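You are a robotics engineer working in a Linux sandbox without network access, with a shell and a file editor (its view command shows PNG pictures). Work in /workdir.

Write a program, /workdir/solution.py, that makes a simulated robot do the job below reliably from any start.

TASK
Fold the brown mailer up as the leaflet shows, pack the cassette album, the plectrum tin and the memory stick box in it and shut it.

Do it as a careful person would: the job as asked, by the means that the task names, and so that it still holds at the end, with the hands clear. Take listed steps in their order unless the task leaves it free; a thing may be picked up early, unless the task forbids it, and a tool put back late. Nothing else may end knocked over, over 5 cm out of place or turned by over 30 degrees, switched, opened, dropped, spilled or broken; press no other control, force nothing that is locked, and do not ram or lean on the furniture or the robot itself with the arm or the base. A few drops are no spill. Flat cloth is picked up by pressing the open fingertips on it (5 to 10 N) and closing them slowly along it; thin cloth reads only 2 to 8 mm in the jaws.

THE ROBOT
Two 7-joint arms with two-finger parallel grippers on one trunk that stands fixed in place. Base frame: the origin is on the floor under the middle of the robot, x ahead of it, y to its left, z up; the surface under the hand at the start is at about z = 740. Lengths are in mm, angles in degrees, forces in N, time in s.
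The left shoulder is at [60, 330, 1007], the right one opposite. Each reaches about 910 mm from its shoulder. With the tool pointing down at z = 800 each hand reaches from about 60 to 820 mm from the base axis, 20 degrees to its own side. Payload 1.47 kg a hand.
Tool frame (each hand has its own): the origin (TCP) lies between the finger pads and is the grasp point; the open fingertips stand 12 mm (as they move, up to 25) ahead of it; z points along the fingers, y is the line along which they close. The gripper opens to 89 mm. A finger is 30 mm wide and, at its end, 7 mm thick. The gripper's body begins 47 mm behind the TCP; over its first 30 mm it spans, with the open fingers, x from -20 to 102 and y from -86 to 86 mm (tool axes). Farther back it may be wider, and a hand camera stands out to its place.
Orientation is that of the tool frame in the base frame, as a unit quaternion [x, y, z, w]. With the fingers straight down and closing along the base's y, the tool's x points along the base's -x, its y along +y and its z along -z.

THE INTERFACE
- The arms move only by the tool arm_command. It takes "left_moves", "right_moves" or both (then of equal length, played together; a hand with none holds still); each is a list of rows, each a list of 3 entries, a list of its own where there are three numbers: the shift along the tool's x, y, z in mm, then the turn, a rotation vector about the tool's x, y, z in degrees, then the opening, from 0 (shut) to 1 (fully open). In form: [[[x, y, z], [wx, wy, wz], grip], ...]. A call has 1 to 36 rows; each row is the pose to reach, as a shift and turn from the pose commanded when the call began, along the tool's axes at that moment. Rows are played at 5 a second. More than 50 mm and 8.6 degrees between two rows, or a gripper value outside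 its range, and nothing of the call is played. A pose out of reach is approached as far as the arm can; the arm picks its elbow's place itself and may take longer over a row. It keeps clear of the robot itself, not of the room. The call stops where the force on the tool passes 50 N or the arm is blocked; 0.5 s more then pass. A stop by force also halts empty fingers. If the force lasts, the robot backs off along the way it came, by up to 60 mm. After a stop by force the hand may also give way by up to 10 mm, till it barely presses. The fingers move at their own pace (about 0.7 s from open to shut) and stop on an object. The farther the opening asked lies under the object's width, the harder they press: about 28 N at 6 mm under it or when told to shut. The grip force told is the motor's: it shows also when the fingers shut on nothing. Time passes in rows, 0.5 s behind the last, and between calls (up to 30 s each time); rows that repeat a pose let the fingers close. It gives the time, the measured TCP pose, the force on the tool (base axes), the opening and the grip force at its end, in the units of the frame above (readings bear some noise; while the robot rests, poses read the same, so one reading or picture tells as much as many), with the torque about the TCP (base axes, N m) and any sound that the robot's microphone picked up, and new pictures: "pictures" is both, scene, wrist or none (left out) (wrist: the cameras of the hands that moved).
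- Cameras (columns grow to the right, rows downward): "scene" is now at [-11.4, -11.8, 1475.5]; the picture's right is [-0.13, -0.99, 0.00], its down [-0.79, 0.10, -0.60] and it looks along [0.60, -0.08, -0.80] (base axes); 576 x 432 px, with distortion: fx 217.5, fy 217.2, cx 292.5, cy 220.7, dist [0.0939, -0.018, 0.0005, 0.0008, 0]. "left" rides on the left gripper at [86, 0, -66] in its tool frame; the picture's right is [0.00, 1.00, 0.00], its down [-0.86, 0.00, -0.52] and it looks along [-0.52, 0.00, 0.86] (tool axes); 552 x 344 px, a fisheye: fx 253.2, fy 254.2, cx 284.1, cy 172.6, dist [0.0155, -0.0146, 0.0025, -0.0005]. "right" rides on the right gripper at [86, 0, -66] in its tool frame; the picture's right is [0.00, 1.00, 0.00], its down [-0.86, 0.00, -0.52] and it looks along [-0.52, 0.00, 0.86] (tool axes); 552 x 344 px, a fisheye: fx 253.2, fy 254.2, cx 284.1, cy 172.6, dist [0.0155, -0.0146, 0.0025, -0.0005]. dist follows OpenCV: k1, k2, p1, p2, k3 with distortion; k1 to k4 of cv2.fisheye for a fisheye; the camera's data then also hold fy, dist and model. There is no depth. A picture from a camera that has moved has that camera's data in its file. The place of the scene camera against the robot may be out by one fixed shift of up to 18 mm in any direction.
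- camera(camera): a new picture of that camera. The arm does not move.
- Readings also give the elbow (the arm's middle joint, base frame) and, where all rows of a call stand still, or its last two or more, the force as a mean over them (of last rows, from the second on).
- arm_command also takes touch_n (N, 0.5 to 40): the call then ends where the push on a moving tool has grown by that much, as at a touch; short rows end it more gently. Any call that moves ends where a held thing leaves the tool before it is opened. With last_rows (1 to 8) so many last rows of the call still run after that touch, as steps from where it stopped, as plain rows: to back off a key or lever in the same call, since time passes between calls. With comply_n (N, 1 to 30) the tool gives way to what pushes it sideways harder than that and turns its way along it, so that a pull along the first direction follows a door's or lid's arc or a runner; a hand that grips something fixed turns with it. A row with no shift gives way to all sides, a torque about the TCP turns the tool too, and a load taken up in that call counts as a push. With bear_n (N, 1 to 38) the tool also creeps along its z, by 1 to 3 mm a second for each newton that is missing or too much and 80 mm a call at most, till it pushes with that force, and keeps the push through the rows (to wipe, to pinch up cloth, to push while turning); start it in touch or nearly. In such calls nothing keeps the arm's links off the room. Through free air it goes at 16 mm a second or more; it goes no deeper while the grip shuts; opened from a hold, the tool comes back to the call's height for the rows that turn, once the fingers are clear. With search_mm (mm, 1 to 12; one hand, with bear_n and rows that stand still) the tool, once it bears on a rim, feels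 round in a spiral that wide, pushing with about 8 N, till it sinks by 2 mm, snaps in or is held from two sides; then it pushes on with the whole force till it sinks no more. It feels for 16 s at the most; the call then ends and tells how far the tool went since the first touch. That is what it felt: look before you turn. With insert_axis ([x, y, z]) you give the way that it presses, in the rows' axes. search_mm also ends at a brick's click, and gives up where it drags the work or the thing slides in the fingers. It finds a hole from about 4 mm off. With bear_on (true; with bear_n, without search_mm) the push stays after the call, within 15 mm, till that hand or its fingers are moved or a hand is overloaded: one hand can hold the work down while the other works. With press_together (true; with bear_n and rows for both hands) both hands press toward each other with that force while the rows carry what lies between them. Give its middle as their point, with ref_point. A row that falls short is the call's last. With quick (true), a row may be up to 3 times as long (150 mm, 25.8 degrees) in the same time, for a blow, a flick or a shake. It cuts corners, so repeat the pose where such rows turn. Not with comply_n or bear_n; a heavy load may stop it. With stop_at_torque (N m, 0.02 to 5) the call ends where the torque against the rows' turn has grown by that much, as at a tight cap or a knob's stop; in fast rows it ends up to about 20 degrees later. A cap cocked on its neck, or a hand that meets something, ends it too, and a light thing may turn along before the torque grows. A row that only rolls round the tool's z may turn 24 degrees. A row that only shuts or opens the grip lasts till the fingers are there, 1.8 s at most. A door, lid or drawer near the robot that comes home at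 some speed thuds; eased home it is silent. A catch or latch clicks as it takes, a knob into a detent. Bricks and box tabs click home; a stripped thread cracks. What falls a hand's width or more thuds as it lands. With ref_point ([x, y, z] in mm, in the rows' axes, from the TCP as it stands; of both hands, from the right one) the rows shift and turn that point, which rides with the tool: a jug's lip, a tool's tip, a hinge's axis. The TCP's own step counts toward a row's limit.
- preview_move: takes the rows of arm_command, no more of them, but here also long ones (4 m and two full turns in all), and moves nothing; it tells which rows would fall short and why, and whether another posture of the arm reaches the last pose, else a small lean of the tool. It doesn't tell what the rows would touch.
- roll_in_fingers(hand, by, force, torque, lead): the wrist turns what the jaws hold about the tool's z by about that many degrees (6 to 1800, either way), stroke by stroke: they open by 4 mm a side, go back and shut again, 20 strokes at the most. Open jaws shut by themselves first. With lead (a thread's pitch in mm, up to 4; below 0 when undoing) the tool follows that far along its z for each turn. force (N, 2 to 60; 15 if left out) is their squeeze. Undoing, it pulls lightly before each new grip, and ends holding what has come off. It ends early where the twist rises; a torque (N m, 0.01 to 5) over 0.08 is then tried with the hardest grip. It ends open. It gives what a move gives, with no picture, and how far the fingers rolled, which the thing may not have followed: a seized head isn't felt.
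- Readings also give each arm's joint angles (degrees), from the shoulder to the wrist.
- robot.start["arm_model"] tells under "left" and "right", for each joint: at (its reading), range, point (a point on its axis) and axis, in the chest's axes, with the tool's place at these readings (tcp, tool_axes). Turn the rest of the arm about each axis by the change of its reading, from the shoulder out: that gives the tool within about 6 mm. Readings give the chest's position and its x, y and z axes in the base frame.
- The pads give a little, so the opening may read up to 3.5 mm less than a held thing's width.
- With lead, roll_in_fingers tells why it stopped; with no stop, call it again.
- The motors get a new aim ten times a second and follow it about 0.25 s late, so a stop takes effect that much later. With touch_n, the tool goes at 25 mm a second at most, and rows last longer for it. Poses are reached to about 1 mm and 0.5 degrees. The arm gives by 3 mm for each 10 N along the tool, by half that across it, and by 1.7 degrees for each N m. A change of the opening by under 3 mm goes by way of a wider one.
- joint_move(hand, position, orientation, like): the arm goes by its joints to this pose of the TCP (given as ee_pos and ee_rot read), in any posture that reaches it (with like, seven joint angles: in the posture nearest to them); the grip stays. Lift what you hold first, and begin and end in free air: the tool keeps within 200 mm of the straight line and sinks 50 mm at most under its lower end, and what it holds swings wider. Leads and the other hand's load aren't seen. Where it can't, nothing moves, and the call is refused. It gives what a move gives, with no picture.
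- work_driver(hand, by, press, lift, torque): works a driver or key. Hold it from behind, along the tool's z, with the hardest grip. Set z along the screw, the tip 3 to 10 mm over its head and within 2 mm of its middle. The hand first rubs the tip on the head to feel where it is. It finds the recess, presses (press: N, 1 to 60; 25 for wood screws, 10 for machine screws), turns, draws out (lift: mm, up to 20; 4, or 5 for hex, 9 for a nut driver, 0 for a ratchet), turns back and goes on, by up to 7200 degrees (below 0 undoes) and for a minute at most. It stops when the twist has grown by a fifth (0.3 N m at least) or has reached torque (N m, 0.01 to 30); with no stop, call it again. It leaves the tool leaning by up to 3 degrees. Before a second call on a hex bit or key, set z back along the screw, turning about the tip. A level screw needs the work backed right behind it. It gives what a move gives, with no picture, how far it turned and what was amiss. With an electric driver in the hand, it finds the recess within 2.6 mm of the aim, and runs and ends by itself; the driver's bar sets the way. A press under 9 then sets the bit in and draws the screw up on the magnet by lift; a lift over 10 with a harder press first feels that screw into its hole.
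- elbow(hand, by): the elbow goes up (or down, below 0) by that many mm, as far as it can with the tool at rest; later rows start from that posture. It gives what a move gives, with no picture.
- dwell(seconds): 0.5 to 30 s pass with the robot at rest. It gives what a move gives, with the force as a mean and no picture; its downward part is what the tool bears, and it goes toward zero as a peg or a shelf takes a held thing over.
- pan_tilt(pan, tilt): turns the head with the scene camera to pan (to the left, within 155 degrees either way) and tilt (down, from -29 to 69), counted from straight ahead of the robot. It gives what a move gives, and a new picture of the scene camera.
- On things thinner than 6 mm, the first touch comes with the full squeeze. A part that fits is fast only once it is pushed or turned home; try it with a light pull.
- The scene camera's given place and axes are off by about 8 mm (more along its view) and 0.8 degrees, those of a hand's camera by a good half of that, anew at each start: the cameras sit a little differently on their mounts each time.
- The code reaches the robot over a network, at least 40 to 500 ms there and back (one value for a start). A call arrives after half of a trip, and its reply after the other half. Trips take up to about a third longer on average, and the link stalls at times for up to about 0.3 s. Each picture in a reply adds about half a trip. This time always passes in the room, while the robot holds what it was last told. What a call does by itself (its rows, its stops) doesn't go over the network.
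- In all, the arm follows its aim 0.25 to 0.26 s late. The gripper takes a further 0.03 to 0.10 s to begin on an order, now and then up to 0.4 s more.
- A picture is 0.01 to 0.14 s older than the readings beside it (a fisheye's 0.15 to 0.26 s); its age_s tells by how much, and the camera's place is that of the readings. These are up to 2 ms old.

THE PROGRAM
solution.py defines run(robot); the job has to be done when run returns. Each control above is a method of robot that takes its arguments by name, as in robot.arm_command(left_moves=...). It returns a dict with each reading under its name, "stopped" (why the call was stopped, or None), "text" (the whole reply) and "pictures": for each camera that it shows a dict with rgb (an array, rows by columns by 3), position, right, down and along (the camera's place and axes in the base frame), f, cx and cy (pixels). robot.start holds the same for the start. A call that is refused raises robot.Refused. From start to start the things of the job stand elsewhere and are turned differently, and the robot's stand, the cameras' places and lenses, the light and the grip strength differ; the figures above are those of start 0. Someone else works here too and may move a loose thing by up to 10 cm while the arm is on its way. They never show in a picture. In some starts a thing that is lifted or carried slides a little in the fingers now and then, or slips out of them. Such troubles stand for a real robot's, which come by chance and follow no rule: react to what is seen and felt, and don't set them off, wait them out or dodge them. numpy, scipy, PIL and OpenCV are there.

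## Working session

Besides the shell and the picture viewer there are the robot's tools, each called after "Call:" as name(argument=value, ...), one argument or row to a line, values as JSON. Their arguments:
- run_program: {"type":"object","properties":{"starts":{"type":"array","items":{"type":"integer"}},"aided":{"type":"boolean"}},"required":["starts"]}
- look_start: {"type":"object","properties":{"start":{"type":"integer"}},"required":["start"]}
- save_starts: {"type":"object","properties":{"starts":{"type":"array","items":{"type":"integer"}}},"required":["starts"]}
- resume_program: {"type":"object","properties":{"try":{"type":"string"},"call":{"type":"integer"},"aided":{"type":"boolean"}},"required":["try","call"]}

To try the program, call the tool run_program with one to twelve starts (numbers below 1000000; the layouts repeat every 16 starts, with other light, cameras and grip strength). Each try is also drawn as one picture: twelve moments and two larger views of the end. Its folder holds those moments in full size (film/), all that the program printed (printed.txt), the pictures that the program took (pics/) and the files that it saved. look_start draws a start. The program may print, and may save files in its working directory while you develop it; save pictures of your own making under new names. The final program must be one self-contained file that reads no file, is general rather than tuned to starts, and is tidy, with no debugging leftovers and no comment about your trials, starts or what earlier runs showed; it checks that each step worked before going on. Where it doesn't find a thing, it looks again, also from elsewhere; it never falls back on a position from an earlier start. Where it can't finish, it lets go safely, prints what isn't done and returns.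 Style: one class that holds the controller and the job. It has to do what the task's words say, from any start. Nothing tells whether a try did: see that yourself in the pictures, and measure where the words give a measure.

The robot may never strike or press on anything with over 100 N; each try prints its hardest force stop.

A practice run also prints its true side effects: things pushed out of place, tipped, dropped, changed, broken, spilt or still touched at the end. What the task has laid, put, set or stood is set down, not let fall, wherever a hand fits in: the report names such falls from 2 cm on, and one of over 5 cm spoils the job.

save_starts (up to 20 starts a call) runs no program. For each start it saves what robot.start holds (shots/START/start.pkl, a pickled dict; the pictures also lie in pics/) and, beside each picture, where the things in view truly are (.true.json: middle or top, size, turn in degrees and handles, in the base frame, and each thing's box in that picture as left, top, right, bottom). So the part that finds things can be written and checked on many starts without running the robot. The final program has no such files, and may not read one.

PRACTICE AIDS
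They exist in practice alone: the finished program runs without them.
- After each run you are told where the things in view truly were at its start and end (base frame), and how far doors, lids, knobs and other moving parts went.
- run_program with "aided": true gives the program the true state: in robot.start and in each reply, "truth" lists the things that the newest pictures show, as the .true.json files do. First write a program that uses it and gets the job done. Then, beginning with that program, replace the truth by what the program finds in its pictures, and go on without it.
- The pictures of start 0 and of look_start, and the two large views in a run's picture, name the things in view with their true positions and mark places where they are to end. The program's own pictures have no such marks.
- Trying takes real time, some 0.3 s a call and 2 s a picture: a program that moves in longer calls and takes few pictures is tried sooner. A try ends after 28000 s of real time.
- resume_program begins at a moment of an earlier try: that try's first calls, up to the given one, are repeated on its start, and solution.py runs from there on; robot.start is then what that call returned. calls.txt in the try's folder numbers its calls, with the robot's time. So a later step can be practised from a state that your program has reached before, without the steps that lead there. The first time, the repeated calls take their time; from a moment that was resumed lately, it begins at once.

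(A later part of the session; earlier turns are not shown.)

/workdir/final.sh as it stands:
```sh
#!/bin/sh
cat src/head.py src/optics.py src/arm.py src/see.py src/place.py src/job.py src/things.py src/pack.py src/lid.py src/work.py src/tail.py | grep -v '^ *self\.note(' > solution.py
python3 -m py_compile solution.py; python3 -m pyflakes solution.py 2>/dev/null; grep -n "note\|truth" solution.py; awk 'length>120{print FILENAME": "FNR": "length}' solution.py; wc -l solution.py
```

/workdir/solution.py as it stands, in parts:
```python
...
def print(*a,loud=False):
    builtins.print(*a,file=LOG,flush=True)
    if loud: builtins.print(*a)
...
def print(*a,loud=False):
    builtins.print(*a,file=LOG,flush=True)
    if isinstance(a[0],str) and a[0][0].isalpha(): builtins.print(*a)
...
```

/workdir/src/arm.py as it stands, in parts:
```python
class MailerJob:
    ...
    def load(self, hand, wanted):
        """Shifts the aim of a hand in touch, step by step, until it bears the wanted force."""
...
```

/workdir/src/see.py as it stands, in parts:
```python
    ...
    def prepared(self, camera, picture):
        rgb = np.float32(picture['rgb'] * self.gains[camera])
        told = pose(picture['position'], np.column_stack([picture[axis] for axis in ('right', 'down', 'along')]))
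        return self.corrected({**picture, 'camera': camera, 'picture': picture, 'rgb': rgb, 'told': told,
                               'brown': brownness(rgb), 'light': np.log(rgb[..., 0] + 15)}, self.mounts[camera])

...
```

```bash
cd /workdir; cat ld.py; cat > ends.py <<'EOF'
import sys,glob,json,cv2,numpy as np
from PIL import Image
# ends.py batch : last look into the box, and the last pictures of the shut box
tiles=[]
for d in sorted(glob.glob(f'runs/{sys.argv[1]}_start*'),key=lambda d:int(d.split('start')[1])):
    P=sorted(glob.glob(d+'/pics/*.png'),key=lambda p:int(p.split('/')[-1].split('_')[0]))
    inside=None
    for p in P:
        if 'scene' in p: continue
        j=json.load(open(p[:-4]+'.json'))
        z=j['position'][2]; a=j['along']
        if abs(z-968)<5 and abs(a[2]+0.856)<0.015 and abs(a[1])>0.45: inside=p
    a=np.array(Image.open(inside).convert('RGB'))[0:260,150:420] if inside else np.zeros((260,270,3),np.uint8)
    b=np.array(Image.open([p for p in P if 'right' in p][-1]).convert('RGB'))[70:200,215:350]
    t=np.hstack([a,cv2.resize(b,(270,260),interpolation=cv2.INTER_CUBIC)]); t=np.uint8(255*(t/255)**0.75)
    cv2.putText(t,d.split('start')[1],(4,18),0,0.6,(255,255,0),2); tiles.append(t)
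while len(tiles)%3: tiles.append(tiles[0]*0)
Image.fromarray(np.vstack([np.hstack(tiles[k:k+3]) for k in range(0,len(tiles),3)])).save('v/a.png')
EOF
python3 ends.py 102; for f in runs/102_start*/log.txt; do echo $f $(grep -h "packed .* [0-9]" $f | awk '{print $NF}') '| d' $(grep " d \[" $f | awk '{print $(NF-1)}') '| down' $(grep -E " (down|firmer) -?[0-9]" $f | awk '{print $2,$3}') '| pry' $(grep -E "LOOK.* f=-?[0-9]+$" $f | awk '{print $NF}'); done
```

```text
from off import *
import glob,os
def pic(run,name):
    p=glob.glob(f'/workdir/runs/{run}/pics/{name}*.png')[0]; d=json.load(open(p[:-3]+'json')); d['rgb']=np.array(Image.open(p).convert('RGB')); return d
def names(run,cam): return sorted((os.path.basename(p)[:-4] for p in glob.glob(f'/workdir/runs/{run}/pics/*_{cam}.png')),key=lambda n:int(n.split('_')[0]))
runs/102_start33/log.txt 1412 1972 3052 | d 10.5 10.0 | down down 0.7 down 1.0 down -0.2 | pry f=13 f=89 f=86 f=86
runs/102_start34/log.txt 1496 1912 4 2944 | d 10.6 10.9 | down down -0.0 down 1.4 down -0.0 | pry f=12 f=89 f=86 f=87
runs/102_start36/log.txt 1576 1940 2384 | d 10.3 11.0 | down down 0.7 down 0.0 down 0.3 | pry f=16 f=89 f=87 f=87
runs/102_start37/log.txt 1596 2052 2988 | d 11.8 11.0 | down down -0.4 down 1.0 down 0.4 | pry f=13 f=89 f=86 f=86
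runs/102_start38/log.txt 1508 2164 2708 | d 10.7 20.9 | down down 0.6 down 1.6 down 0.2 | pry f=17 f=90 f=87 f=87
runs/102_start42/log.txt 1568 1936 2212 | d 11.0 10.1 | down down -0.5 down 0.5 down 0.0 | pry f=15 f=89 f=87 f=88
runs/102_start43/log.txt 1652 1944 2792 | d 10.5 9.4 | down down 0.5 down 0.5 down 0.2 | pry f=15 f=89 f=85 f=85
runs/102_start44/log.txt 1672 1792 2980 | d 9.6 10.3 | down down 0.3 down -0.1 down -0.3 | pry f=13 f=90 f=87 f=88
runs/102_start46/log.txt 1568 2080 3240 | d 12.0 10.0 | down down -0.1 down -0.2 down 0.3 | pry f=14 f=90 f=88 f=88
runs/102_start47/log.txt 1600 2320 1920 | d 10.3 10.8 | down down 0.4 down -0.4 down 0.3 | pry f=13 f=91 f=86 f=87
runs/102_start48/log.txt 1696 1956 2688 | d 12.1 10.3 | down down 0.1 down 0.7 down -0.1 | pry f=12 f=90 f=86 f=86
runs/102_start57/log.txt 1632 2020 2152 | d 11.1 20.3 | down down 0.3 down 0.6 down 0.0 | pry f=1 f=14 f=89 f=85 f=85
```

View /workdir/v/a.png

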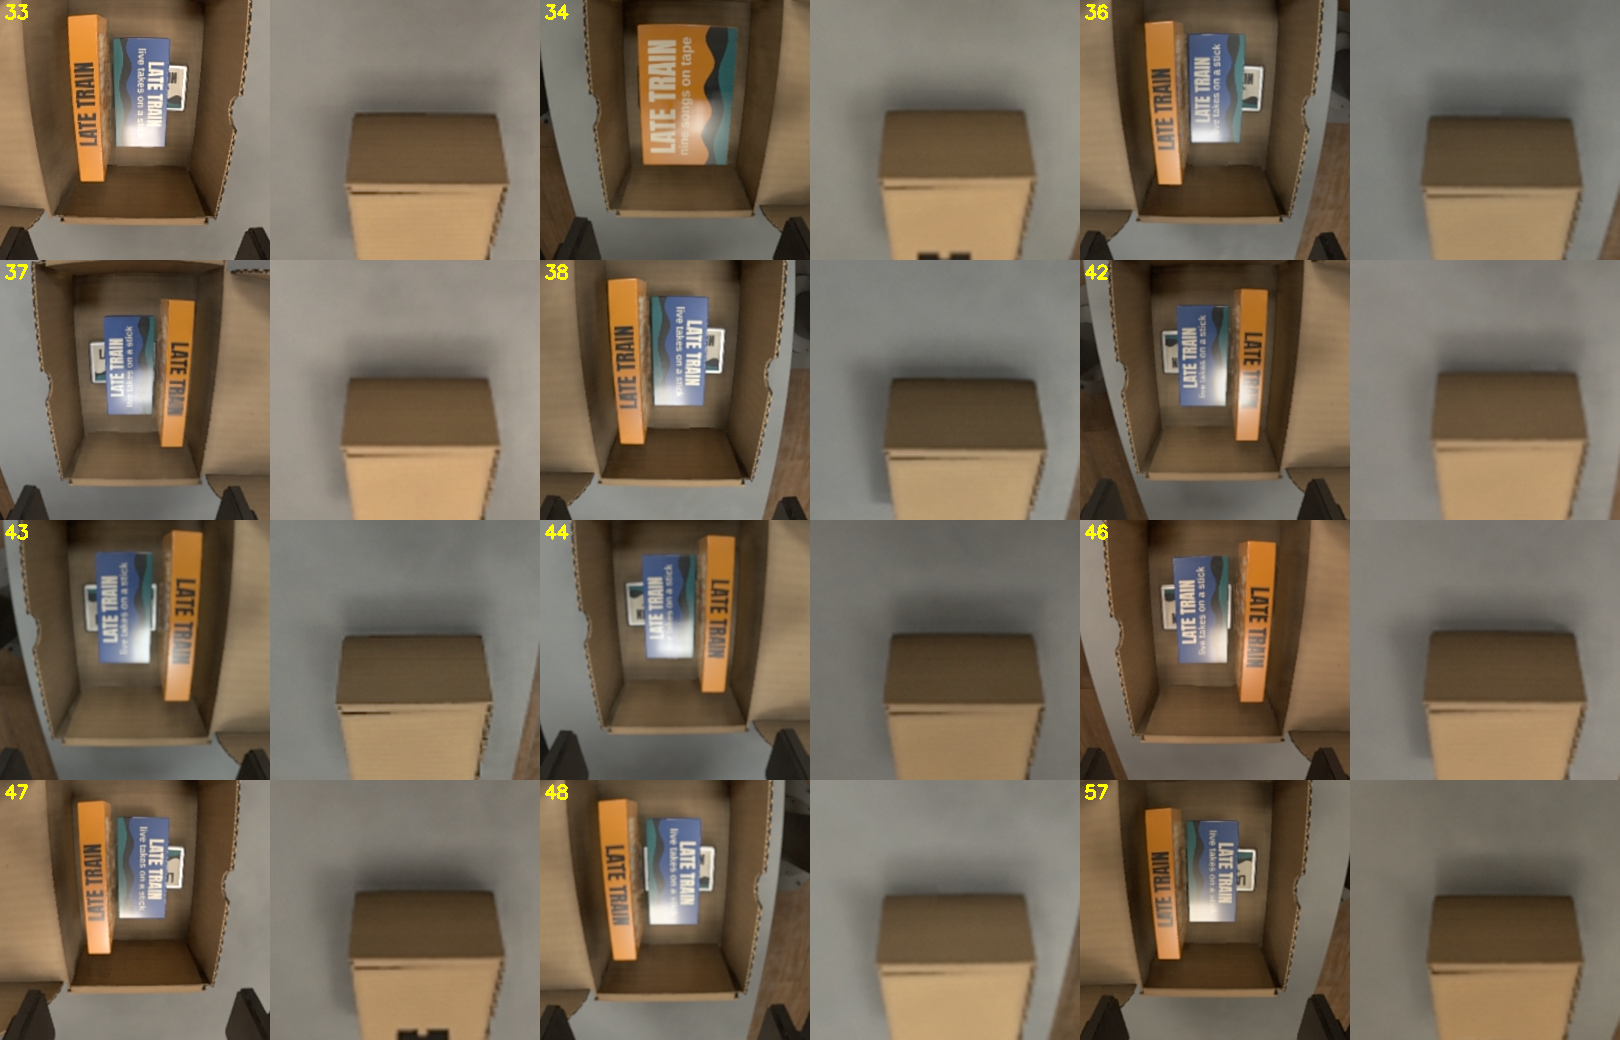

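```bash
cd /workdir && ./final.sh && cp solution.py old/final_a.py && cat > lint.py <<'EOF'
import ast,re
src=open('solution.py').read(); t=ast.parse(src)
for f in ast.walk(t):
    if isinstance(f,ast.FunctionDef):
        st={n.id for n in ast.walk(f) if isinstance(n,ast.Name) and isinstance(n.ctx,ast.Store)}|{a.arg for a in f.args.args}
        ld={n.id for n in ast.walk(f) if isinstance(n,ast.Name) and isinstance(n.ctx,ast.Load)}
        if st-ld-{'_'}: print('unused in',f.name,st-ld-{'_'})
        if len(re.findall(r'\b'+f.name+r'\b',src))<2 and f.name not in('run','__init__'): print('never called',f.name)
for n in t.body:
    names=[x.id for x in ast.walk(n) if isinstance(x,ast.Name) and isinstance(x.ctx,ast.Store)] if isinstance(n,ast.Assign) else [a.asname or a.name for a in n.names] if isinstance(n,(ast.Import,ast.ImportFrom)) else []
    for x in names:
        if len(re.findall(r'\b'+x+r'\b',src))<2: print('unused',x)
print('no docstring:',[f.name for c in t.body for f in ([c] if isinstance(c,ast.FunctionDef) else c.body if isinstance(c,ast.ClassDef) else []) if isinstance(f,ast.FunctionDef) and not ast.get_docstring(f)])
EOF
python3 lint.py; grep -n "open(\|pickle\|imwrite" solution.py
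```

```text
1457 solution.py
unused in coloured {'green'}
no docstring: ['sin', 'cos', 'unit', 'rot', 'pose', 'apply', 'crease', 'level', 'raised', 'heading', '__init__', 'shoulder', 'measured', 'shifted', 'set_jaws', 'wait', 'lift', 'prepared', 'corrected', 'fold_wing', 'nearer_wing', 'raise_back', 'hold_base', 'raise_front', 'straighten_back', 'rolled', 'pry_side', 'run']
```

Call:
run_program(
  starts=[51,55,56,61,64,65,66,68,69,70,73,74],
)

```text
start 51: the program ran to its end; ended at 1224 s after 638 calls; force stops 0; side effects: none; picture: runs/103_start51/film.png
truly, at the start (base frame, mm): brown mailer middle [375.0, 81.0, 741.0], turned -78.0 degrees; cassette album middle [490.0, 367.0, 774.0], turned -24.0 degrees; brown mailer inside top [379.0, 82.0, 743.0], turned -78.0 degrees; plectrum tin middle [305.0, -125.0, 748.0], turned 96.0 degrees; memory stick box middle [640.0, -194.0, 748.0], turned 30.0 degrees; brown mailer right inner wall middle [417.0, -122.0, 741.0], turned to 0.0 degrees (shut 90.0, open 0.0); brown mailer right wall top middle [409.0, -82.0, 741.0], turned to 0.0 degrees (shut 90.0, open 0.0); brown mailer right outer wall middle [401.0, -42.0, 741.0], turned to -0.0 degrees (shut 90.0, open 0.0); brown mailer right back ear middle [488.0, -8.0, 741.0], turned to 0.0 degrees (shut 90.0, open 0.0); brown mailer left back ear middle [443.0, 208.0, 741.0], turned to 0.0 degrees (shut 90.0, open 0.0); brown mailer left outer wall middle [349.0, 204.0, 741.0], turned to -0.0 degrees (shut 90.0, open 0.0); brown mailer left wall top middle [341.0, 244.0, 741.0], turned to 0.0 degrees (shut 90.0, open 0.0); brown mailer right front ear middle [307.0, -46.0, 741.0], turned to -0.0 degrees (shut 90.0, open 0.0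); brown mailer left inner wall middle [333.0, 284.0, 741.0], turned to 0.0 degrees (shut 90.0, open 0.0); green-dot piano key middle [370.0, -341.0, 748.0], turned -88.0 degrees; brown mailer left lid wing middle [535.0, 222.0, 741.0], turned to 0.0 degrees (shut 90.0, open 0.0)
truly, at the end (base frame, mm): brown mailer right wall top middle [430.0, -3.0, 816.0], turned to 93.7 degrees (shut 90.0, open 0.0); brown mailer left wall top middle [397.0, 164.0, 816.0], turned to 93.2 degrees (shut 90.0, open 0.0); brown mailer right outer wall middle [431.0, -6.0, 779.0], turned to 89.7 degrees (shut 90.0, open 0.0); brown mailer left outer wall middle [396.0, 167.0, 779.0], turned to 89.7 degrees (shut 90.0, open 0.0); brown mailer left inner wall middle [398.0, 160.0, 779.0], turned to 86.2 degrees (shut 90.0, open 0.0); brown mailer right inner wall middle [430.0, 1.0, 779.0], turned to 85.7 degrees (shut 90.0, open 0.0); brown mailer lid middle [414.0, 81.0, 814.0], turned to 91.3 degrees (shut 90.0, open 0.0); yellow-dot piano key middle [540.0, -348.0, 748.0], turned -90.0 degrees; green-dot piano key middle [370.0, -341.0, 748.0], turned -88.0 degrees; brown mailer front wall middle [358.0, 69.0, 779.0], turned to 89.3 degrees (shut 90.0, open 0.0); black piano key middle [390.0, -392.0, 753.0], turned -89.0 degrees; black piano key middle [560.0, -403.0, 753.0], turned -92.0 degrees; microphone body middle [620.0, 490.0, 799.0], turned -90.0 degrees; microphone cradle middle [550.0, 540.0, 763.0], turned -90.0 degrees; purple-dot piano key middle [540.0, -450.0, 748.0], turned -88.0 degrees; red-dot piano key middle [370.0, -447.0, 748.0], turned -92.0 degrees
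truly, parts that move: brown mailer right inner wall turns from 90 (shut) to 0 (open) degrees: 0 at the start, -0.1 to 122.9 on the way, 85.7 at the end; brown mailer right wall top turns from 90 (shut) to 0 (open) degrees: 0 at the start, 0 to 94.5 on the way, 93.7 at the end; brown mailer right outer wall turns from 90 (shut) to 0 (open) degrees: -0 at the start, -0.3 to 90.4 on the way, 89.7 at the end; brown mailer right back ear turns from 90 (shut) to 0 (open) degrees: 0 at the start, -61.7 to 146.4 on the way, 89.5 at the end; brown mailer left back ear turns from 90 (shut) to 0 (open) degrees: 0 at the start, -61.7 to 139.1 on the way, 89.5 at the end; brown mailer left outer wall turns from 90 (shut) to 0 (open) degrees: -0 at the start, -0.2 to 90.4 on the way, 89.7 at the end; brown mailer left wall top turns from 90 (shut) to 0 (open) degrees: 0 at the start, 0 to 94.1 on the way, 93.2 at the end; brown mailer right front ear turns from 90 (shut) to 0 (open) degrees: -0 at the start, -27.8 to 135.9 on the way, 89.5 at the end
The mailer is folded, packed and shut.

start 55: the program ran to its end; ended at 1289 s after 689 calls; force stops 0; side effects: none; picture: runs/103_start55/film.png
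truly, at the start (base frame, mm): brown mailer middle [555.0, 129.0, 741.0], turned -108.0 degrees; cassette album middle [668.0, 421.0, 774.0], turned -12.0 degrees; brown mailer inside top [559.0, 128.0, 743.0], turned -108.0 degrees; plectrum tin middle [683.0, -122.0, 748.0], turned -76.0 degrees; memory stick box middle [424.0, -164.0, 748.0], turned 37.0 degrees; brown mailer right inner wall middle [491.0, -68.0, 741.0], turned to 0.0 degrees (shut 90.0, open 0.0); green-dot piano key middle [470.0, -290.0, 748.0], turned -88.0 degrees; brown mailer right wall top middle [504.0, -30.0, 741.0], turned to 0.0 degrees (shut 90.0, open 0.0); black piano key middle [490.0, -342.0, 753.0], turned -89.0 degrees; brown mailer right outer wall middle [516.0, 9.0, 741.0], turned to -0.0 degrees (shut 90.0, open 0.0); brown mailer left front ear middle [501.0, 262.0, 741.0], turned to -0.0 degrees (shut 90.0, open 0.0); brown mailer front wall middle [466.0, 158.0, 741.0], turned to -0.0 degrees (shut 90.0, open 0.0); brown mailer right front ear middle [433.0, 53.0, 741.0], turned to -0.0 degrees (shut 90.0, open 0.0); brown mailer right back ear middle [609.0, -5.0, 741.0], turned to 0.0 degrees (shut 90.0, open 0.0); red-dot piano key middle [470.0, -397.0, 748.0], turned -92.0 degrees; yellow-dot piano key middle [640.0, -298.0, 748.0], turned -90.0 degrees
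truly, at the end (base frame, mm): brown mailer right wall top middle [513.0, -8.0, 816.0], turned to 93.3 degrees (shut 90.0, open 0.0); brown mailer left wall top middle [459.0, 153.0, 816.0], turned to 93.3 degrees (shut 90.0, open 0.0); brown mailer right outer wall middle [514.0, -11.0, 779.0], turned to 89.7 degrees (shut 90.0, open 0.0); brown mailer left outer wall middle [458.0, 157.0, 779.0], turned to 89.7 degrees (shut 90.0, open 0.0); brown mailer right lid wing middle [512.0, 0.0, 786.0], turned to 89.8 degrees (shut 90.0, open 0.0); brown mailer left lid wing middle [464.0, 145.0, 786.0], turned to 91.8 degrees (shut 90.0, open 0.0); brown mailer right inner wall middle [512.0, -5.0, 779.0], turned to 86.2 degrees (shut 90.0, open 0.0); brown mailer left inner wall middle [460.0, 150.0, 779.0], turned to 86.1 degrees (shut 90.0, open 0.0); yellow-dot piano key middle [640.0, -298.0, 748.0], turned -90.0 degrees; green-dot piano key middle [470.0, -290.0, 748.0], turned -88.0 degrees; brown mailer lid middle [486.0, 73.0, 814.0], turned to 91.3 degrees (shut 90.0, open 0.0); black piano key middle [490.0, -342.0, 753.0], turned -89.0 degrees; black piano key middle [660.0, -353.0, 753.0], turned -92.0 degrees; brown mailer front wall middle [432.0, 54.0, 779.0], turned to 89.3 degrees (shut 90.0, open 0.0); purple-dot piano key middle [640.0, -400.0, 748.0], turned -88.0 degrees; red-dot piano key middle [470.0, -397.0, 748.0], turned -92.0 degrees
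truly, parts that move: brown mailer right inner wall turns from 90 (shut) to 0 (open) degrees: 0 at the start, -0.1 to 122.4 on the way, 86.2 at the end; brown mailer right wall top turns from 90 (shut) to 0 (open) degrees: 0 at the start, 0 to 94.2 on the way, 93.3 at the end; brown mailer right outer wall turns from 90 (shut) to 0 (open) degrees: -0 at the start, -0.3 to 90.4 on the way, 89.7 at the end; brown mailer left front ear turns from 90 (shut) to 0 (open) degrees: -0 at the start, -27.8 to 141.1 on the way, 89.5 at the end; brown mailer front wall turns from 90 (shut) to 0 (open) degrees: -0 at the start, -0 to 148.4 on the way, 89.3 at the end; brown mailer right front ear turns from 90 (shut) to 0 (open) degrees: -0 at the start, -27.8 to 136.7 on the way, 89.5 at the end; brown mailer right back ear turns from 90 (shut) to 0 (open) degrees: 0 at the start, -68.2 to 146 on the way, 89.5 at the end; brown mailer left inner wall turns from 90 (shut) to 0 (open) degrees: 0 at the start, -0.1 to 121.1 on the way, 86.1 at the end
The mailer is folded, packed and shut.

start 56: the program ran to its end; ended at 1445 s after 704 calls; force stops 0; side effects: none; picture: runs/103_start56/film.png
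truly, at the start (base frame, mm): brown mailer middle [560.0, 9.0, 741.0], turned -110.0 degrees; cassette album middle [771.0, 167.0, 774.0], turned -42.0 degrees; brown mailer inside top [564.0, 7.0, 743.0], turned -110.0 degrees; plectrum tin middle [746.0, -285.0, 748.0], turned 20.0 degrees; memory stick box middle [620.0, -357.0, 748.0], turned -141.0 degrees; brown mailer right inner wall middle [490.0, -186.0, 741.0], turned to 0.0 degrees (shut 90.0, open 0.0); brown mailer right wall top middle [504.0, -148.0, 741.0], turned to 0.0 degrees (shut 90.0, open 0.0); brown mailer left front ear middle [511.0, 144.0, 741.0], turned to -0.0 degrees (shut 90.0, open 0.0); brown mailer front wall middle [472.0, 40.0, 741.0], turned to -0.0 degrees (shut 90.0, open 0.0); brown mailer right outer wall middle [517.0, -110.0, 741.0], turned to -0.0 degrees (shut 90.0, open 0.0); brown mailer right back ear middle [610.0, -127.0, 741.0], turned to 0.0 degrees (shut 90.0, open 0.0); brown mailer left outer wall middle [603.0, 127.0, 741.0], turned to -0.0 degrees (shut 90.0, open 0.0); brown mailer right front ear middle [436.0, -64.0, 741.0], turned to -0.0 degrees (shut 90.0, open 0.0); green-dot piano key middle [520.0, -440.0, 748.0], turned -88.0 degrees; brown mailer left wall top middle [617.0, 166.0, 741.0], turned to 0.0 degrees (shut 90.0, open 0.0); brown mailer right lid wing middle [699.0, -153.0, 741.0], turned to 0.0 degrees (shut 90.0, open 0.0)
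truly, at the end (base frame, mm): brown mailer right wall top middle [501.0, -137.0, 816.0], turned to 93.4 degrees (shut 90.0, open 0.0); brown mailer left wall top middle [507.0, 34.0, 816.0], turned to 93.2 degrees (shut 90.0, open 0.0); brown mailer right outer wall middle [501.0, -140.0, 779.0], turned to 89.7 degrees (shut 90.0, open 0.0); brown mailer left outer wall middle [508.0, 37.0, 779.0], turned to 89.7 degrees (shut 90.0, open 0.0); brown mailer left lid wing middle [509.0, 23.0, 786.0], turned to 94.8 degrees (shut 90.0, open 0.0); brown mailer right inner wall middle [501.0, -133.0, 779.0], turned to 86.0 degrees (shut 90.0, open 0.0); brown mailer left inner wall middle [507.0, 30.0, 779.0], turned to 86.2 degrees (shut 90.0, open 0.0); green-dot piano key middle [520.0, -440.0, 748.0], turned -88.0 degrees; black piano key middle [540.0, -492.0, 753.0], turned -89.0 degrees; brown mailer lid middle [505.0, -51.0, 814.0], turned to 91.3 degrees (shut 90.0, open 0.0); yellow-dot piano key middle [690.0, -448.0, 748.0], turned -90.0 degrees; red-dot piano key middle [520.0, -547.0, 748.0], turned -92.0 degrees; brown mailer front wall middle [447.0, -49.0, 779.0], turned to 89.3 degrees (shut 90.0, open 0.0); microphone body middle [770.0, 390.0, 799.0], turned -90.0 degrees; black piano key middle [710.0, -503.0, 753.0], turned -92.0 degrees; microphone cradle middle [700.0, 440.0, 763.0], turned -90.0 degrees
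truly, parts that move: brown mailer right inner wall turns from 90 (shut) to 0 (open) degrees: 0 at the start, -0.1 to 121.9 on the way, 86 at the end; brown mailer right wall top turns from 90 (shut) to 0 (open) degrees: 0 at the start, 0 to 94.2 on the way, 93.4 at the end; brown mailer left front ear turns from 90 (shut) to 0 (open) degrees: -0 at the start, -27.8 to 141.6 on the way, 89.5 at the end; brown mailer front wall turns from 90 (shut) to 0 (open) degrees: -0 at the start, -0 to 148.3 on the way, 89.3 at the end; brown mailer right outer wall turns from 90 (shut) to 0 (open) degrees: -0 at the start, -0.3 to 90.4 on the way, 89.7 at the end; brown mailer right back ear turns from 90 (shut) to 0 (open) degrees: 0 at the start, -68 to 147.4 on the way, 89.5 at the end; brown mailer left outer wall turns from 90 (shut) to 0 (open) degrees: -0 at the start, -0.3 to 90.4 on the way, 89.7 at the end; brown mailer right front ear turns from 90 (shut) to 0 (open) degrees: -0 at the start, -27.8 to 136.2 on the way, 89.5 at the end
The mailer is folded, packed and shut.

start 61: the program ran to its end; ended at 1296 s after 702 calls; force stops 0; side effects: none; picture: runs/103_start61/film.png
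truly, at the start (base frame, mm): brown mailer middle [376.0, 30.0, 741.0], turned -118.0 degrees; cassette album middle [540.0, 320.0, 774.0], turned -29.0 degrees; brown mailer inside top [380.0, 29.0, 743.0], turned -118.0 degrees; plectrum tin middle [433.0, -240.0, 748.0], turned 106.0 degrees; memory stick box middle [247.0, -264.0, 748.0], turned 103.0 degrees; brown mailer right back ear middle [407.0, -110.0, 741.0], turned to 0.0 degrees (shut 90.0, open 0.0); brown mailer right lid wing middle [492.0, -149.0, 741.0], turned to 0.0 degrees (shut 90.0, open 0.0); brown mailer right outer wall middle [318.0, -81.0, 741.0], turned to -0.0 degrees (shut 90.0, open 0.0); brown mailer right wall top middle [299.0, -117.0, 741.0], turned to 0.0 degrees (shut 90.0, open 0.0); brown mailer left wall top middle [454.0, 178.0, 741.0], turned to 0.0 degrees (shut 90.0, open 0.0); brown mailer back wall middle [460.0, -13.0, 741.0], turned to -0.0 degrees (shut 90.0, open 0.0); brown mailer lid middle [542.0, -56.0, 741.0], turned to -0.0 degrees (shut 90.0, open 0.0); brown mailer left inner wall middle [473.0, 214.0, 741.0], turned to 0.0 degrees (shut 90.0, open 0.0); brown mailer left outer wall middle [435.0, 142.0, 741.0], turned to -0.0 degrees (shut 90.0, open 0.0); brown mailer right inner wall middle [280.0, -153.0, 741.0], turned to 0.0 degrees (shut 90.0, open 0.0); brown mailer left front ear middle [346.0, 171.0, 741.0], turned to -0.0 degrees (shut 90.0, open 0.0)
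truly, at the end (base frame, mm): brown mailer right wall top middle [377.0, -21.0, 816.0], turned to 93.4 degrees (shut 90.0, open 0.0); brown mailer left wall top middle [403.0, 147.0, 816.0], turned to 93.8 degrees (shut 90.0, open 0.0); brown mailer right outer wall middle [376.0, -24.0, 779.0], turned to 89.7 degrees (shut 90.0, open 0.0); brown mailer left outer wall middle [404.0, 151.0, 779.0], turned to 89.7 degrees (shut 90.0, open 0.0); brown mailer right lid wing middle [381.0, -13.0, 786.0], turned to 90.5 degrees (shut 90.0, open 0.0); brown mailer left lid wing middle [405.0, 139.0, 786.0], turned to 90.0 degrees (shut 90.0, open 0.0); brown mailer right inner wall middle [378.0, -17.0, 779.0], turned to 86.0 degrees (shut 90.0, open 0.0); brown mailer left inner wall middle [403.0, 144.0, 779.0], turned to 85.7 degrees (shut 90.0, open 0.0); green-dot piano key middle [320.0, -341.0, 748.0], turned -88.0 degrees; microphone body middle [570.0, 490.0, 799.0], turned -90.0 degrees; brown mailer lid middle [391.0, 63.0, 814.0], turned to 92.0 degrees (shut 90.0, open 0.0); black piano key middle [340.0, -392.0, 753.0], turned -89.0 degrees; yellow-dot piano key middle [490.0, -348.0, 748.0], turned -90.0 degrees; microphone cradle middle [500.0, 540.0, 763.0], turned -90.0 degrees; brown mailer front wall middle [334.0, 72.0, 779.0], turned to 90.0 degrees (shut 90.0, open 0.0); black piano key middle [510.0, -403.0, 753.0], turned -92.0 degrees
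truly, parts that move: brown mailer right back ear turns from 90 (shut) to 0 (open) degrees: 0 at the start, -70 to 144 on the way, 89.5 at the end; brown mailer right lid wing turns from 90 (shut) to 0 (open) degrees: 0 at the start, 0 to 162.9 on the way, 90.5 at the end; brown mailer right outer wall turns from 90 (shut) to 0 (open) degrees: -0 at the start, -0.3 to 90.4 on the way, 89.7 at the end; brown mailer right wall top turns from 90 (shut) to 0 (open) degrees: 0 at the start, 0 to 94.2 on the way, 93.4 at the end; brown mailer left wall top turns from 90 (shut) to 0 (open) degrees: 0 at the start, 0 to 94.7 on the way, 93.8 at the end; brown mailer back wall turns from 90 (shut) to 0 (open) degrees: -0 at the start, -0.1 to 158.8 on the way, 88.9 at the end; brown mailer lid turns from 90 (shut) to 0 (open) degrees: -0 at the start, -135.6 to 93.5 on the way, 92 at the end; brown mailer left inner wall turns from 90 (shut) to 0 (open) degrees: 0 at the start, -0.1 to 121.2 on the way, 85.7 at the end
The mailer is folded, packed and shut.

start 64: the program ran to its end; ended at 1400 s after 644 calls; force stops 0; side effects: none; picture: runs/103_start64/film.png
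truly, at the start (base frame, mm): brown mailer middle [457.0, -91.0, 741.0], turned -57.0 degrees; cassette album middle [605.0, 224.0, 774.0], turned 14.0 degrees; brown mailer inside top [460.0, -89.0, 743.0], turned -57.0 degrees; plectrum tin middle [697.0, -332.0, 748.0], turned 170.0 degrees; memory stick box middle [416.0, -341.0, 748.0], turned 29.0 degrees; brown mailer left back ear middle [475.0, 52.0, 741.0], turned to 0.0 degrees (shut 90.0, open 0.0); brown mailer left outer wall middle [389.0, 15.0, 741.0], turned to -0.0 degrees (shut 90.0, open 0.0); brown mailer left wall top middle [366.0, 49.0, 741.0], turned to 0.0 degrees (shut 90.0, open 0.0); brown mailer back wall middle [536.0, -40.0, 741.0], turned to -0.0 degrees (shut 90.0, open 0.0); brown mailer left lid wing middle [556.0, 98.0, 741.0], turned to 0.0 degrees (shut 90.0, open 0.0); brown mailer left inner wall middle [345.0, 83.0, 741.0], turned to 0.0 degrees (shut 90.0, open 0.0); brown mailer lid middle [613.0, 10.0, 741.0], turned to -0.0 degrees (shut 90.0, open 0.0); brown mailer left front ear middle [319.0, -48.0, 741.0], turned to -0.0 degrees (shut 90.0, open 0.0); green-dot piano key middle [419.0, -441.0, 748.0], turned -88.0 degrees; brown mailer front wall middle [378.0, -142.0, 741.0], turned to -0.0 degrees (shut 90.0, open 0.0); black piano key middle [440.0, -492.0, 753.0], turned -89.0 degrees
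truly, at the end (base frame, mm): brown mailer left wall top middle [433.0, 30.0, 816.0], turned to 93.9 degrees (shut 90.0, open 0.0); brown mailer right wall top middle [489.0, -131.0, 816.0], turned to 93.2 degrees (shut 90.0, open 0.0); brown mailer left outer wall middle [432.0, 33.0, 779.0], turned to 89.7 degrees (shut 90.0, open 0.0); brown mailer right outer wall middle [490.0, -134.0, 779.0], turned to 89.7 degrees (shut 90.0, open 0.0); brown mailer left lid wing middle [438.0, 22.0, 786.0], turned to 91.5 degrees (shut 90.0, open 0.0); brown mailer right inner wall middle [488.0, -127.0, 779.0], turned to 86.2 degrees (shut 90.0, open 0.0); yellow-dot piano key middle [589.0, -448.0, 748.0], turned -90.0 degrees; brown mailer lid middle [461.0, -50.0, 814.0], turned to 91.3 degrees (shut 90.0, open 0.0); green-dot piano key middle [419.0, -441.0, 748.0], turned -88.0 degrees; black piano key middle [610.0, -503.0, 753.0], turned -92.0 degrees; black piano key middle [440.0, -492.0, 753.0], turned -89.0 degrees; brown mailer front wall middle [407.0, -69.0, 779.0], turned to 89.3 degrees (shut 90.0, open 0.0); purple-dot piano key middle [589.0, -551.0, 748.0], turned -88.0 degrees; red-dot piano key middle [419.0, -547.0, 748.0], turned -92.0 degrees; microphone body middle [670.0, 390.0, 799.0], turned -90.0 degrees; microphone cradle middle [600.0, 440.0, 763.0], turned -90.0 degrees
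truly, parts that move: brown mailer left back ear turns from 90 (shut) to 0 (open) degrees: 0 at the start, -62.6 to 139.7 on the way, 89.5 at the end; brown mailer left outer wall turns from 90 (shut) to 0 (open) degrees: -0 at the start, -0.3 to 90.4 on the way, 89.7 at the end; brown mailer left wall top turns from 90 (shut) to 0 (open) degrees: 0 at the start, 0 to 94.8 on the way, 93.9 at the end; brown mailer back wall turns from 90 (shut) to 0 (open) degrees: -0 at the start, -0.1 to 156.5 on the way, 90.9 at the end; brown mailer left lid wing turns from 90 (shut) to 0 (open) degrees: 0 at the start, 0 to 164.5 on the way, 91.5 at the end; brown mailer left inner wall turns from 90 (shut) to 0 (open) degrees: 0 at the start, -0.1 to 123.2 on the way, 85.6 at the end; brown mailer lid turns from 90 (shut) to 0 (open) degrees: -0 at the start, -134.1 to 91.6 on the way, 91.3 at the end; brown mailer left front ear turns from 90 (shut) to 0 (open) degrees: -0 at the start, -30.7 to 142.6 on the way, 89.5 at the end
The mailer is folded, packed and shut.

start 65: the program ran to its end; ended at 1296 s after 631 calls; force stops 0; side effects: none; picture: runs/103_start65/film.png
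truly, at the start (base frame, mm): brown mailer middle [440.0, -29.0, 741.0], turned -99.0 degrees; cassette album middle [639.0, 195.0, 774.0], turned -32.0 degrees; brown mailer inside top [444.0, -30.0, 743.0], turned -99.0 degrees; plectrum tin middle [521.0, -358.0, 748.0], turned 122.0 degrees; memory stick box middle [392.0, -361.0, 748.0], turned 141.0 degrees; brown mailer right inner wall middle [408.0, -234.0, 741.0], turned to 0.0 degrees (shut 90.0, open 0.0); brown mailer right wall top middle [414.0, -194.0, 741.0], turned to 0.0 degrees (shut 90.0, open 0.0); green-dot piano key middle [370.0, -441.0, 748.0], turned -88.0 degrees; brown mailer right outer wall middle [421.0, -154.0, 741.0], turned to -0.0 degrees (shut 90.0, open 0.0); brown mailer left front ear middle [365.0, 94.0, 741.0], turned to -0.0 degrees (shut 90.0, open 0.0); black piano key middle [390.0, -492.0, 753.0], turned -89.0 degrees; yellow-dot piano key middle [540.0, -448.0, 748.0], turned -90.0 degrees; brown mailer right back ear middle [515.0, -153.0, 741.0], turned to 0.0 degrees (shut 90.0, open 0.0); brown mailer left outer wall middle [459.0, 95.0, 741.0], turned to -0.0 degrees (shut 90.0, open 0.0); brown mailer front wall middle [347.0, -15.0, 741.0], turned to -0.0 degrees (shut 90.0, open 0.0); brown mailer right front ear middle [332.0, -124.0, 741.0], turned to -0.0 degrees (shut 90.0, open 0.0)
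truly, at the end (base frame, mm): brown mailer middle [421.0, -19.0, 741.0], turned -99.0 degrees; brown mailer right wall top middle [408.0, -103.0, 816.0], turned to 93.5 degrees (shut 90.0, open 0.0); brown mailer left wall top middle [434.0, 65.0, 816.0], turned to 93.3 degrees (shut 90.0, open 0.0); brown mailer right outer wall middle [408.0, -106.0, 779.0], turned to 89.7 degrees (shut 90.0, open 0.0); brown mailer right lid wing middle [412.0, -94.0, 786.0], turned to 91.8 degrees (shut 90.0, open 0.0); brown mailer left outer wall middle [434.0, 69.0, 779.0], turned to 89.7 degrees (shut 90.0, open 0.0); brown mailer right inner wall middle [409.0, -99.0, 779.0], turned to 85.9 degrees (shut 90.0, open 0.0); brown mailer left inner wall middle [433.0, 62.0, 779.0], turned to 86.2 degrees (shut 90.0, open 0.0); microphone body middle [620.0, 390.0, 799.0], turned -90.0 degrees; green-dot piano key middle [370.0, -441.0, 748.0], turned -88.0 degrees; brown mailer lid middle [421.0, -19.0, 814.0], turned to 91.3 degrees (shut 90.0, open 0.0); microphone cradle middle [550.0, 440.0, 763.0], turned -90.0 degrees; black piano key middle [390.0, -492.0, 753.0], turned -89.0 degrees; yellow-dot piano key middle [540.0, -448.0, 748.0], turned -90.0 degrees; brown mailer front wall middle [365.0, -10.0, 779.0], turned to 89.3 degrees (shut 90.0, open 0.0); mesh grille middle [635.0, 460.0, 766.0], turned -90.0 degrees
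truly, parts that move: brown mailer right inner wall turns from 90 (shut) to 0 (open) degrees: 0 at the start, -0.1 to 122.9 on the way, 85.9 at the end; brown mailer right wall top turns from 90 (shut) to 0 (open) degrees: 0 at the start, 0 to 94.2 on the way, 93.5 at the end; brown mailer right outer wall turns from 90 (shut) to 0 (open) degrees: -0 at the start, -0.3 to 90.4 on the way, 89.7 at the end; brown mailer left front ear turns from 90 (shut) to 0 (open) degrees: -0 at the start, -28.4 to 141.5 on the way, 89.5 at the end; brown mailer right back ear turns from 90 (shut) to 0 (open) degrees: 0 at the start, -68.6 to 144.9 on the way, 89.5 at the end; brown mailer left outer wall turns from 90 (shut) to 0 (open) degrees: -0 at the start, -0.3 to 90.4 on the way, 89.7 at the end; brown mailer front wall turns from 90 (shut) to 0 (open) degrees: -0 at the start, -0 to 148.7 on the way, 89.3 at the end; brown mailer right front ear turns from 90 (shut) to 0 (open) degrees: -0 at the start, -28.4 to 137.1 on the way, 89.5 at the end
The mailer is folded, packed and shut.

start 66: the program ran to its end; ended at 1546 s after 676 calls; force stops 0; side effects: none; picture: runs/103_start66/film.png
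truly, at the start (base frame, mm): brown mailer middle [502.0, 100.0, 741.0], turned -105.0 degrees; cassette album middle [768.0, 272.0, 774.0], turned -34.0 degrees; brown mailer inside top [506.0, 98.0, 743.0], turned -105.0 degrees; plectrum tin middle [553.0, -129.0, 748.0], turned 42.0 degrees; memory stick box middle [522.0, -217.0, 748.0], turned 23.0 degrees; brown mailer left front ear middle [442.0, 230.0, 741.0], turned to -0.0 degrees (shut 90.0, open 0.0); brown mailer left wall top middle [546.0, 260.0, 741.0], turned to 0.0 degrees (shut 90.0, open 0.0); brown mailer left outer wall middle [535.0, 221.0, 741.0], turned to -0.0 degrees (shut 90.0, open 0.0); brown mailer left inner wall middle [557.0, 299.0, 741.0], turned to 0.0 degrees (shut 90.0, open 0.0); brown mailer right inner wall middle [447.0, -100.0, 741.0], turned to 0.0 degrees (shut 90.0, open 0.0); brown mailer right wall top middle [457.0, -61.0, 741.0], turned to 0.0 degrees (shut 90.0, open 0.0); brown mailer right outer wall middle [468.0, -22.0, 741.0], turned to -0.0 degrees (shut 90.0, open 0.0); brown mailer front wall middle [411.0, 124.0, 741.0], turned to -0.0 degrees (shut 90.0, open 0.0); brown mailer left back ear middle [620.0, 181.0, 741.0], turned to 0.0 degrees (shut 90.0, open 0.0); green-dot piano key middle [420.0, -290.0, 748.0], turned -88.0 degrees; brown mailer right back ear middle [562.0, -31.0, 741.0], turned to 0.0 degrees (shut 90.0, open 0.0)
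truly, at the end (base frame, mm): brown mailer left wall top middle [447.0, 146.0, 816.0], turned to 93.8 degrees (shut 90.0, open 0.0); brown mailer right wall top middle [440.0, -24.0, 816.0], turned to 94.8 degrees (shut 90.0, open 0.0); green-dot piano key middle [420.0, -290.0, 748.0], turned -88.0 degrees; brown mailer left outer wall middle [448.0, 149.0, 779.0], turned to 89.7 degrees (shut 90.0, open 0.0); brown mailer right outer wall middle [440.0, -28.0, 779.0], turned to 89.7 degrees (shut 90.0, open 0.0); brown mailer right lid wing middle [443.0, -16.0, 786.0], turned to 91.2 degrees (shut 90.0, open 0.0); brown mailer left inner wall middle [447.0, 142.0, 779.0], turned to 85.6 degrees (shut 90.0, open 0.0); brown mailer right inner wall middle [440.0, -21.0, 779.0], turned to 85.5 degrees (shut 90.0, open 0.0); black piano key middle [440.0, -342.0, 753.0], turned -89.0 degrees; yellow-dot piano key middle [590.0, -298.0, 748.0], turned -90.0 degrees; brown mailer lid middle [444.0, 61.0, 814.0], turned to 91.3 degrees (shut 90.0, open 0.0); red-dot piano key middle [420.0, -397.0, 748.0], turned -92.0 degrees; black piano key middle [610.0, -353.0, 753.0], turned -92.0 degrees; brown mailer front wall middle [387.0, 63.0, 779.0], turned to 89.3 degrees (shut 90.0, open 0.0); purple-dot piano key middle [590.0, -400.0, 748.0], turned -88.0 degrees; blue-dot piano key middle [420.0, -451.0, 748.0], turned -89.0 degrees
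truly, parts that move: brown mailer left front ear turns from 90 (shut) to 0 (open) degrees: -0 at the start, -28.6 to 139.4 on the way, 89.5 at the end; brown mailer left wall top turns from 90 (shut) to 0 (open) degrees: 0 at the start, 0 to 94.7 on the way, 93.8 at the end; brown mailer left outer wall turns from 90 (shut) to 0 (open) degrees: -0 at the start, -0.3 to 90.3 on the way, 89.7 at the end; brown mailer left inner wall turns from 90 (shut) to 0 (open) degrees: 0 at the start, -0.1 to 120.3 on the way, 85.6 at the end; brown mailer right inner wall turns from 90 (shut) to 0 (open) degrees: 0 at the start, -0.1 to 110.3 on the way, 85.5 at the end; brown mailer right wall top turns from 90 (shut) to 0 (open) degrees: 0 at the start, 0 to 94.8 on the way, 94.8 at the end; brown mailer right outer wall turns from 90 (shut) to 0 (open) degrees: -0 at the start, -0.3 to 90.3 on the way, 89.7 at the end; brown mailer front wall turns from 90 (shut) to 0 (open) degrees: -0 at the start, -0 to 148.7 on the way, 89.3 at the end
The mailer is folded, packed and shut.

start 68: the program ran to its end; ended at 1264 s after 649 calls; force stops 0; side effects: none; picture: runs/103_start68/film.png
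truly, at the start (base frame, mm): brown mailer middle [465.0, -108.0, 741.0], turned -96.0 degrees; cassette album middle [680.0, 163.0, 774.0], turned -20.0 degrees; brown mailer inside top [469.0, -109.0, 743.0], turned -96.0 degrees; plectrum tin middle [628.0, -349.0, 748.0], turned -155.0 degrees; memory stick box middle [530.0, -354.0, 748.0], turned -99.0 degrees; brown mailer right inner wall middle [445.0, -315.0, 741.0], turned to 0.0 degrees (shut 90.0, open 0.0); brown mailer right wall top middle [449.0, -275.0, 741.0], turned to 0.0 degrees (shut 90.0, open 0.0); brown mailer right outer wall middle [453.0, -234.0, 741.0], turned to -0.0 degrees (shut 90.0, open 0.0); brown mailer right front ear middle [362.0, -209.0, 741.0], turned to -0.0 degrees (shut 90.0, open 0.0); green-dot piano key middle [470.0, -440.0, 748.0], turned -88.0 degrees; brown mailer right back ear middle [546.0, -227.0, 741.0], turned to 0.0 degrees (shut 90.0, open 0.0); brown mailer left front ear middle [384.0, 10.0, 741.0], turned to -0.0 degrees (shut 90.0, open 0.0); black piano key middle [490.0, -492.0, 753.0], turned -89.0 degrees; brown mailer left wall top middle [482.0, 58.0, 741.0], turned to 0.0 degrees (shut 90.0, open 0.0); brown mailer left outer wall middle [478.0, 17.0, 741.0], turned to -0.0 degrees (shut 90.0, open 0.0); brown mailer left inner wall middle [486.0, 98.0, 741.0], turned to 0.0 degrees (shut 90.0, open 0.0)
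truly, at the end (base frame, mm): brown mailer left wall top middle [479.0, -1.0, 816.0], turned to 93.6 degrees (shut 90.0, open 0.0); brown mailer right wall top middle [460.0, -170.0, 816.0], turned to 93.3 degrees (shut 90.0, open 0.0); green-dot piano key middle [470.0, -440.0, 748.0], turned -88.0 degrees; brown mailer left outer wall middle [480.0, 2.0, 779.0], turned to 89.7 degrees (shut 90.0, open 0.0); brown mailer right outer wall middle [460.0, -173.0, 779.0], turned to 89.7 degrees (shut 90.0, open 0.0); brown mailer left lid wing middle [481.0, -12.0, 786.0], turned to 95.1 degrees (shut 90.0, open 0.0); brown mailer left inner wall middle [479.0, -5.0, 779.0], turned to 85.9 degrees (shut 90.0, open 0.0); brown mailer right inner wall middle [460.0, -166.0, 779.0], turned to 86.2 degrees (shut 90.0, open 0.0); black piano key middle [490.0, -492.0, 753.0], turned -89.0 degrees; brown mailer lid middle [470.0, -86.0, 814.0], turned to 91.6 degrees (shut 90.0, open 0.0); red-dot piano key middle [470.0, -547.0, 748.0], turned -92.0 degrees; yellow-dot piano key middle [640.0, -448.0, 748.0], turned -90.0 degrees; brown mailer front wall middle [413.0, -79.0, 779.0], turned to 89.5 degrees (shut 90.0, open 0.0); black piano key middle [660.0, -503.0, 753.0], turned -92.0 degrees; blue-dot piano key middle [470.0, -601.0, 748.0], turned -89.0 degrees; microphone body middle [720.0, 390.0, 799.0], turned -90.0 degrees
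truly, parts that move: brown mailer right inner wall turns from 90 (shut) to 0 (open) degrees: 0 at the start, -0.1 to 120.5 on the way, 86.2 at the end; brown mailer right wall top turns from 90 (shut) to 0 (open) degrees: 0 at the start, 0 to 94.1 on the way, 93.3 at the end; brown mailer right outer wall turns from 90 (shut) to 0 (open) degrees: -0 at the start, -0.3 to 90.4 on the way, 89.7 at the end; brown mailer right front ear turns from 90 (shut) to 0 (open) degrees: -0 at the start, -27.8 to 136.7 on the way, 89.5 at the end; brown mailer right back ear turns from 90 (shut) to 0 (open) degrees: 0 at the start, -66.7 to 145.7 on the way, 89.5 at the end; brown mailer left front ear turns from 90 (shut) to 0 (open) degrees: -0 at the start, -27.8 to 141.5 on the way, 89.5 at the end; brown mailer left wall top turns from 90 (shut) to 0 (open) degrees: 0 at the start, 0 to 94.2 on the way, 93.6 at the end; brown mailer left outer wall turns from 90 (shut) to 0 (open) degrees: -0 at the start, -0.2 to 90.4 on the way, 89.7 at the end
The mailer is folded, packed and shut.

start 69: the program ran to its end; ended at 1237 s after 648 calls; force stops 0; side effects: none; picture: runs/103_start69/film.png
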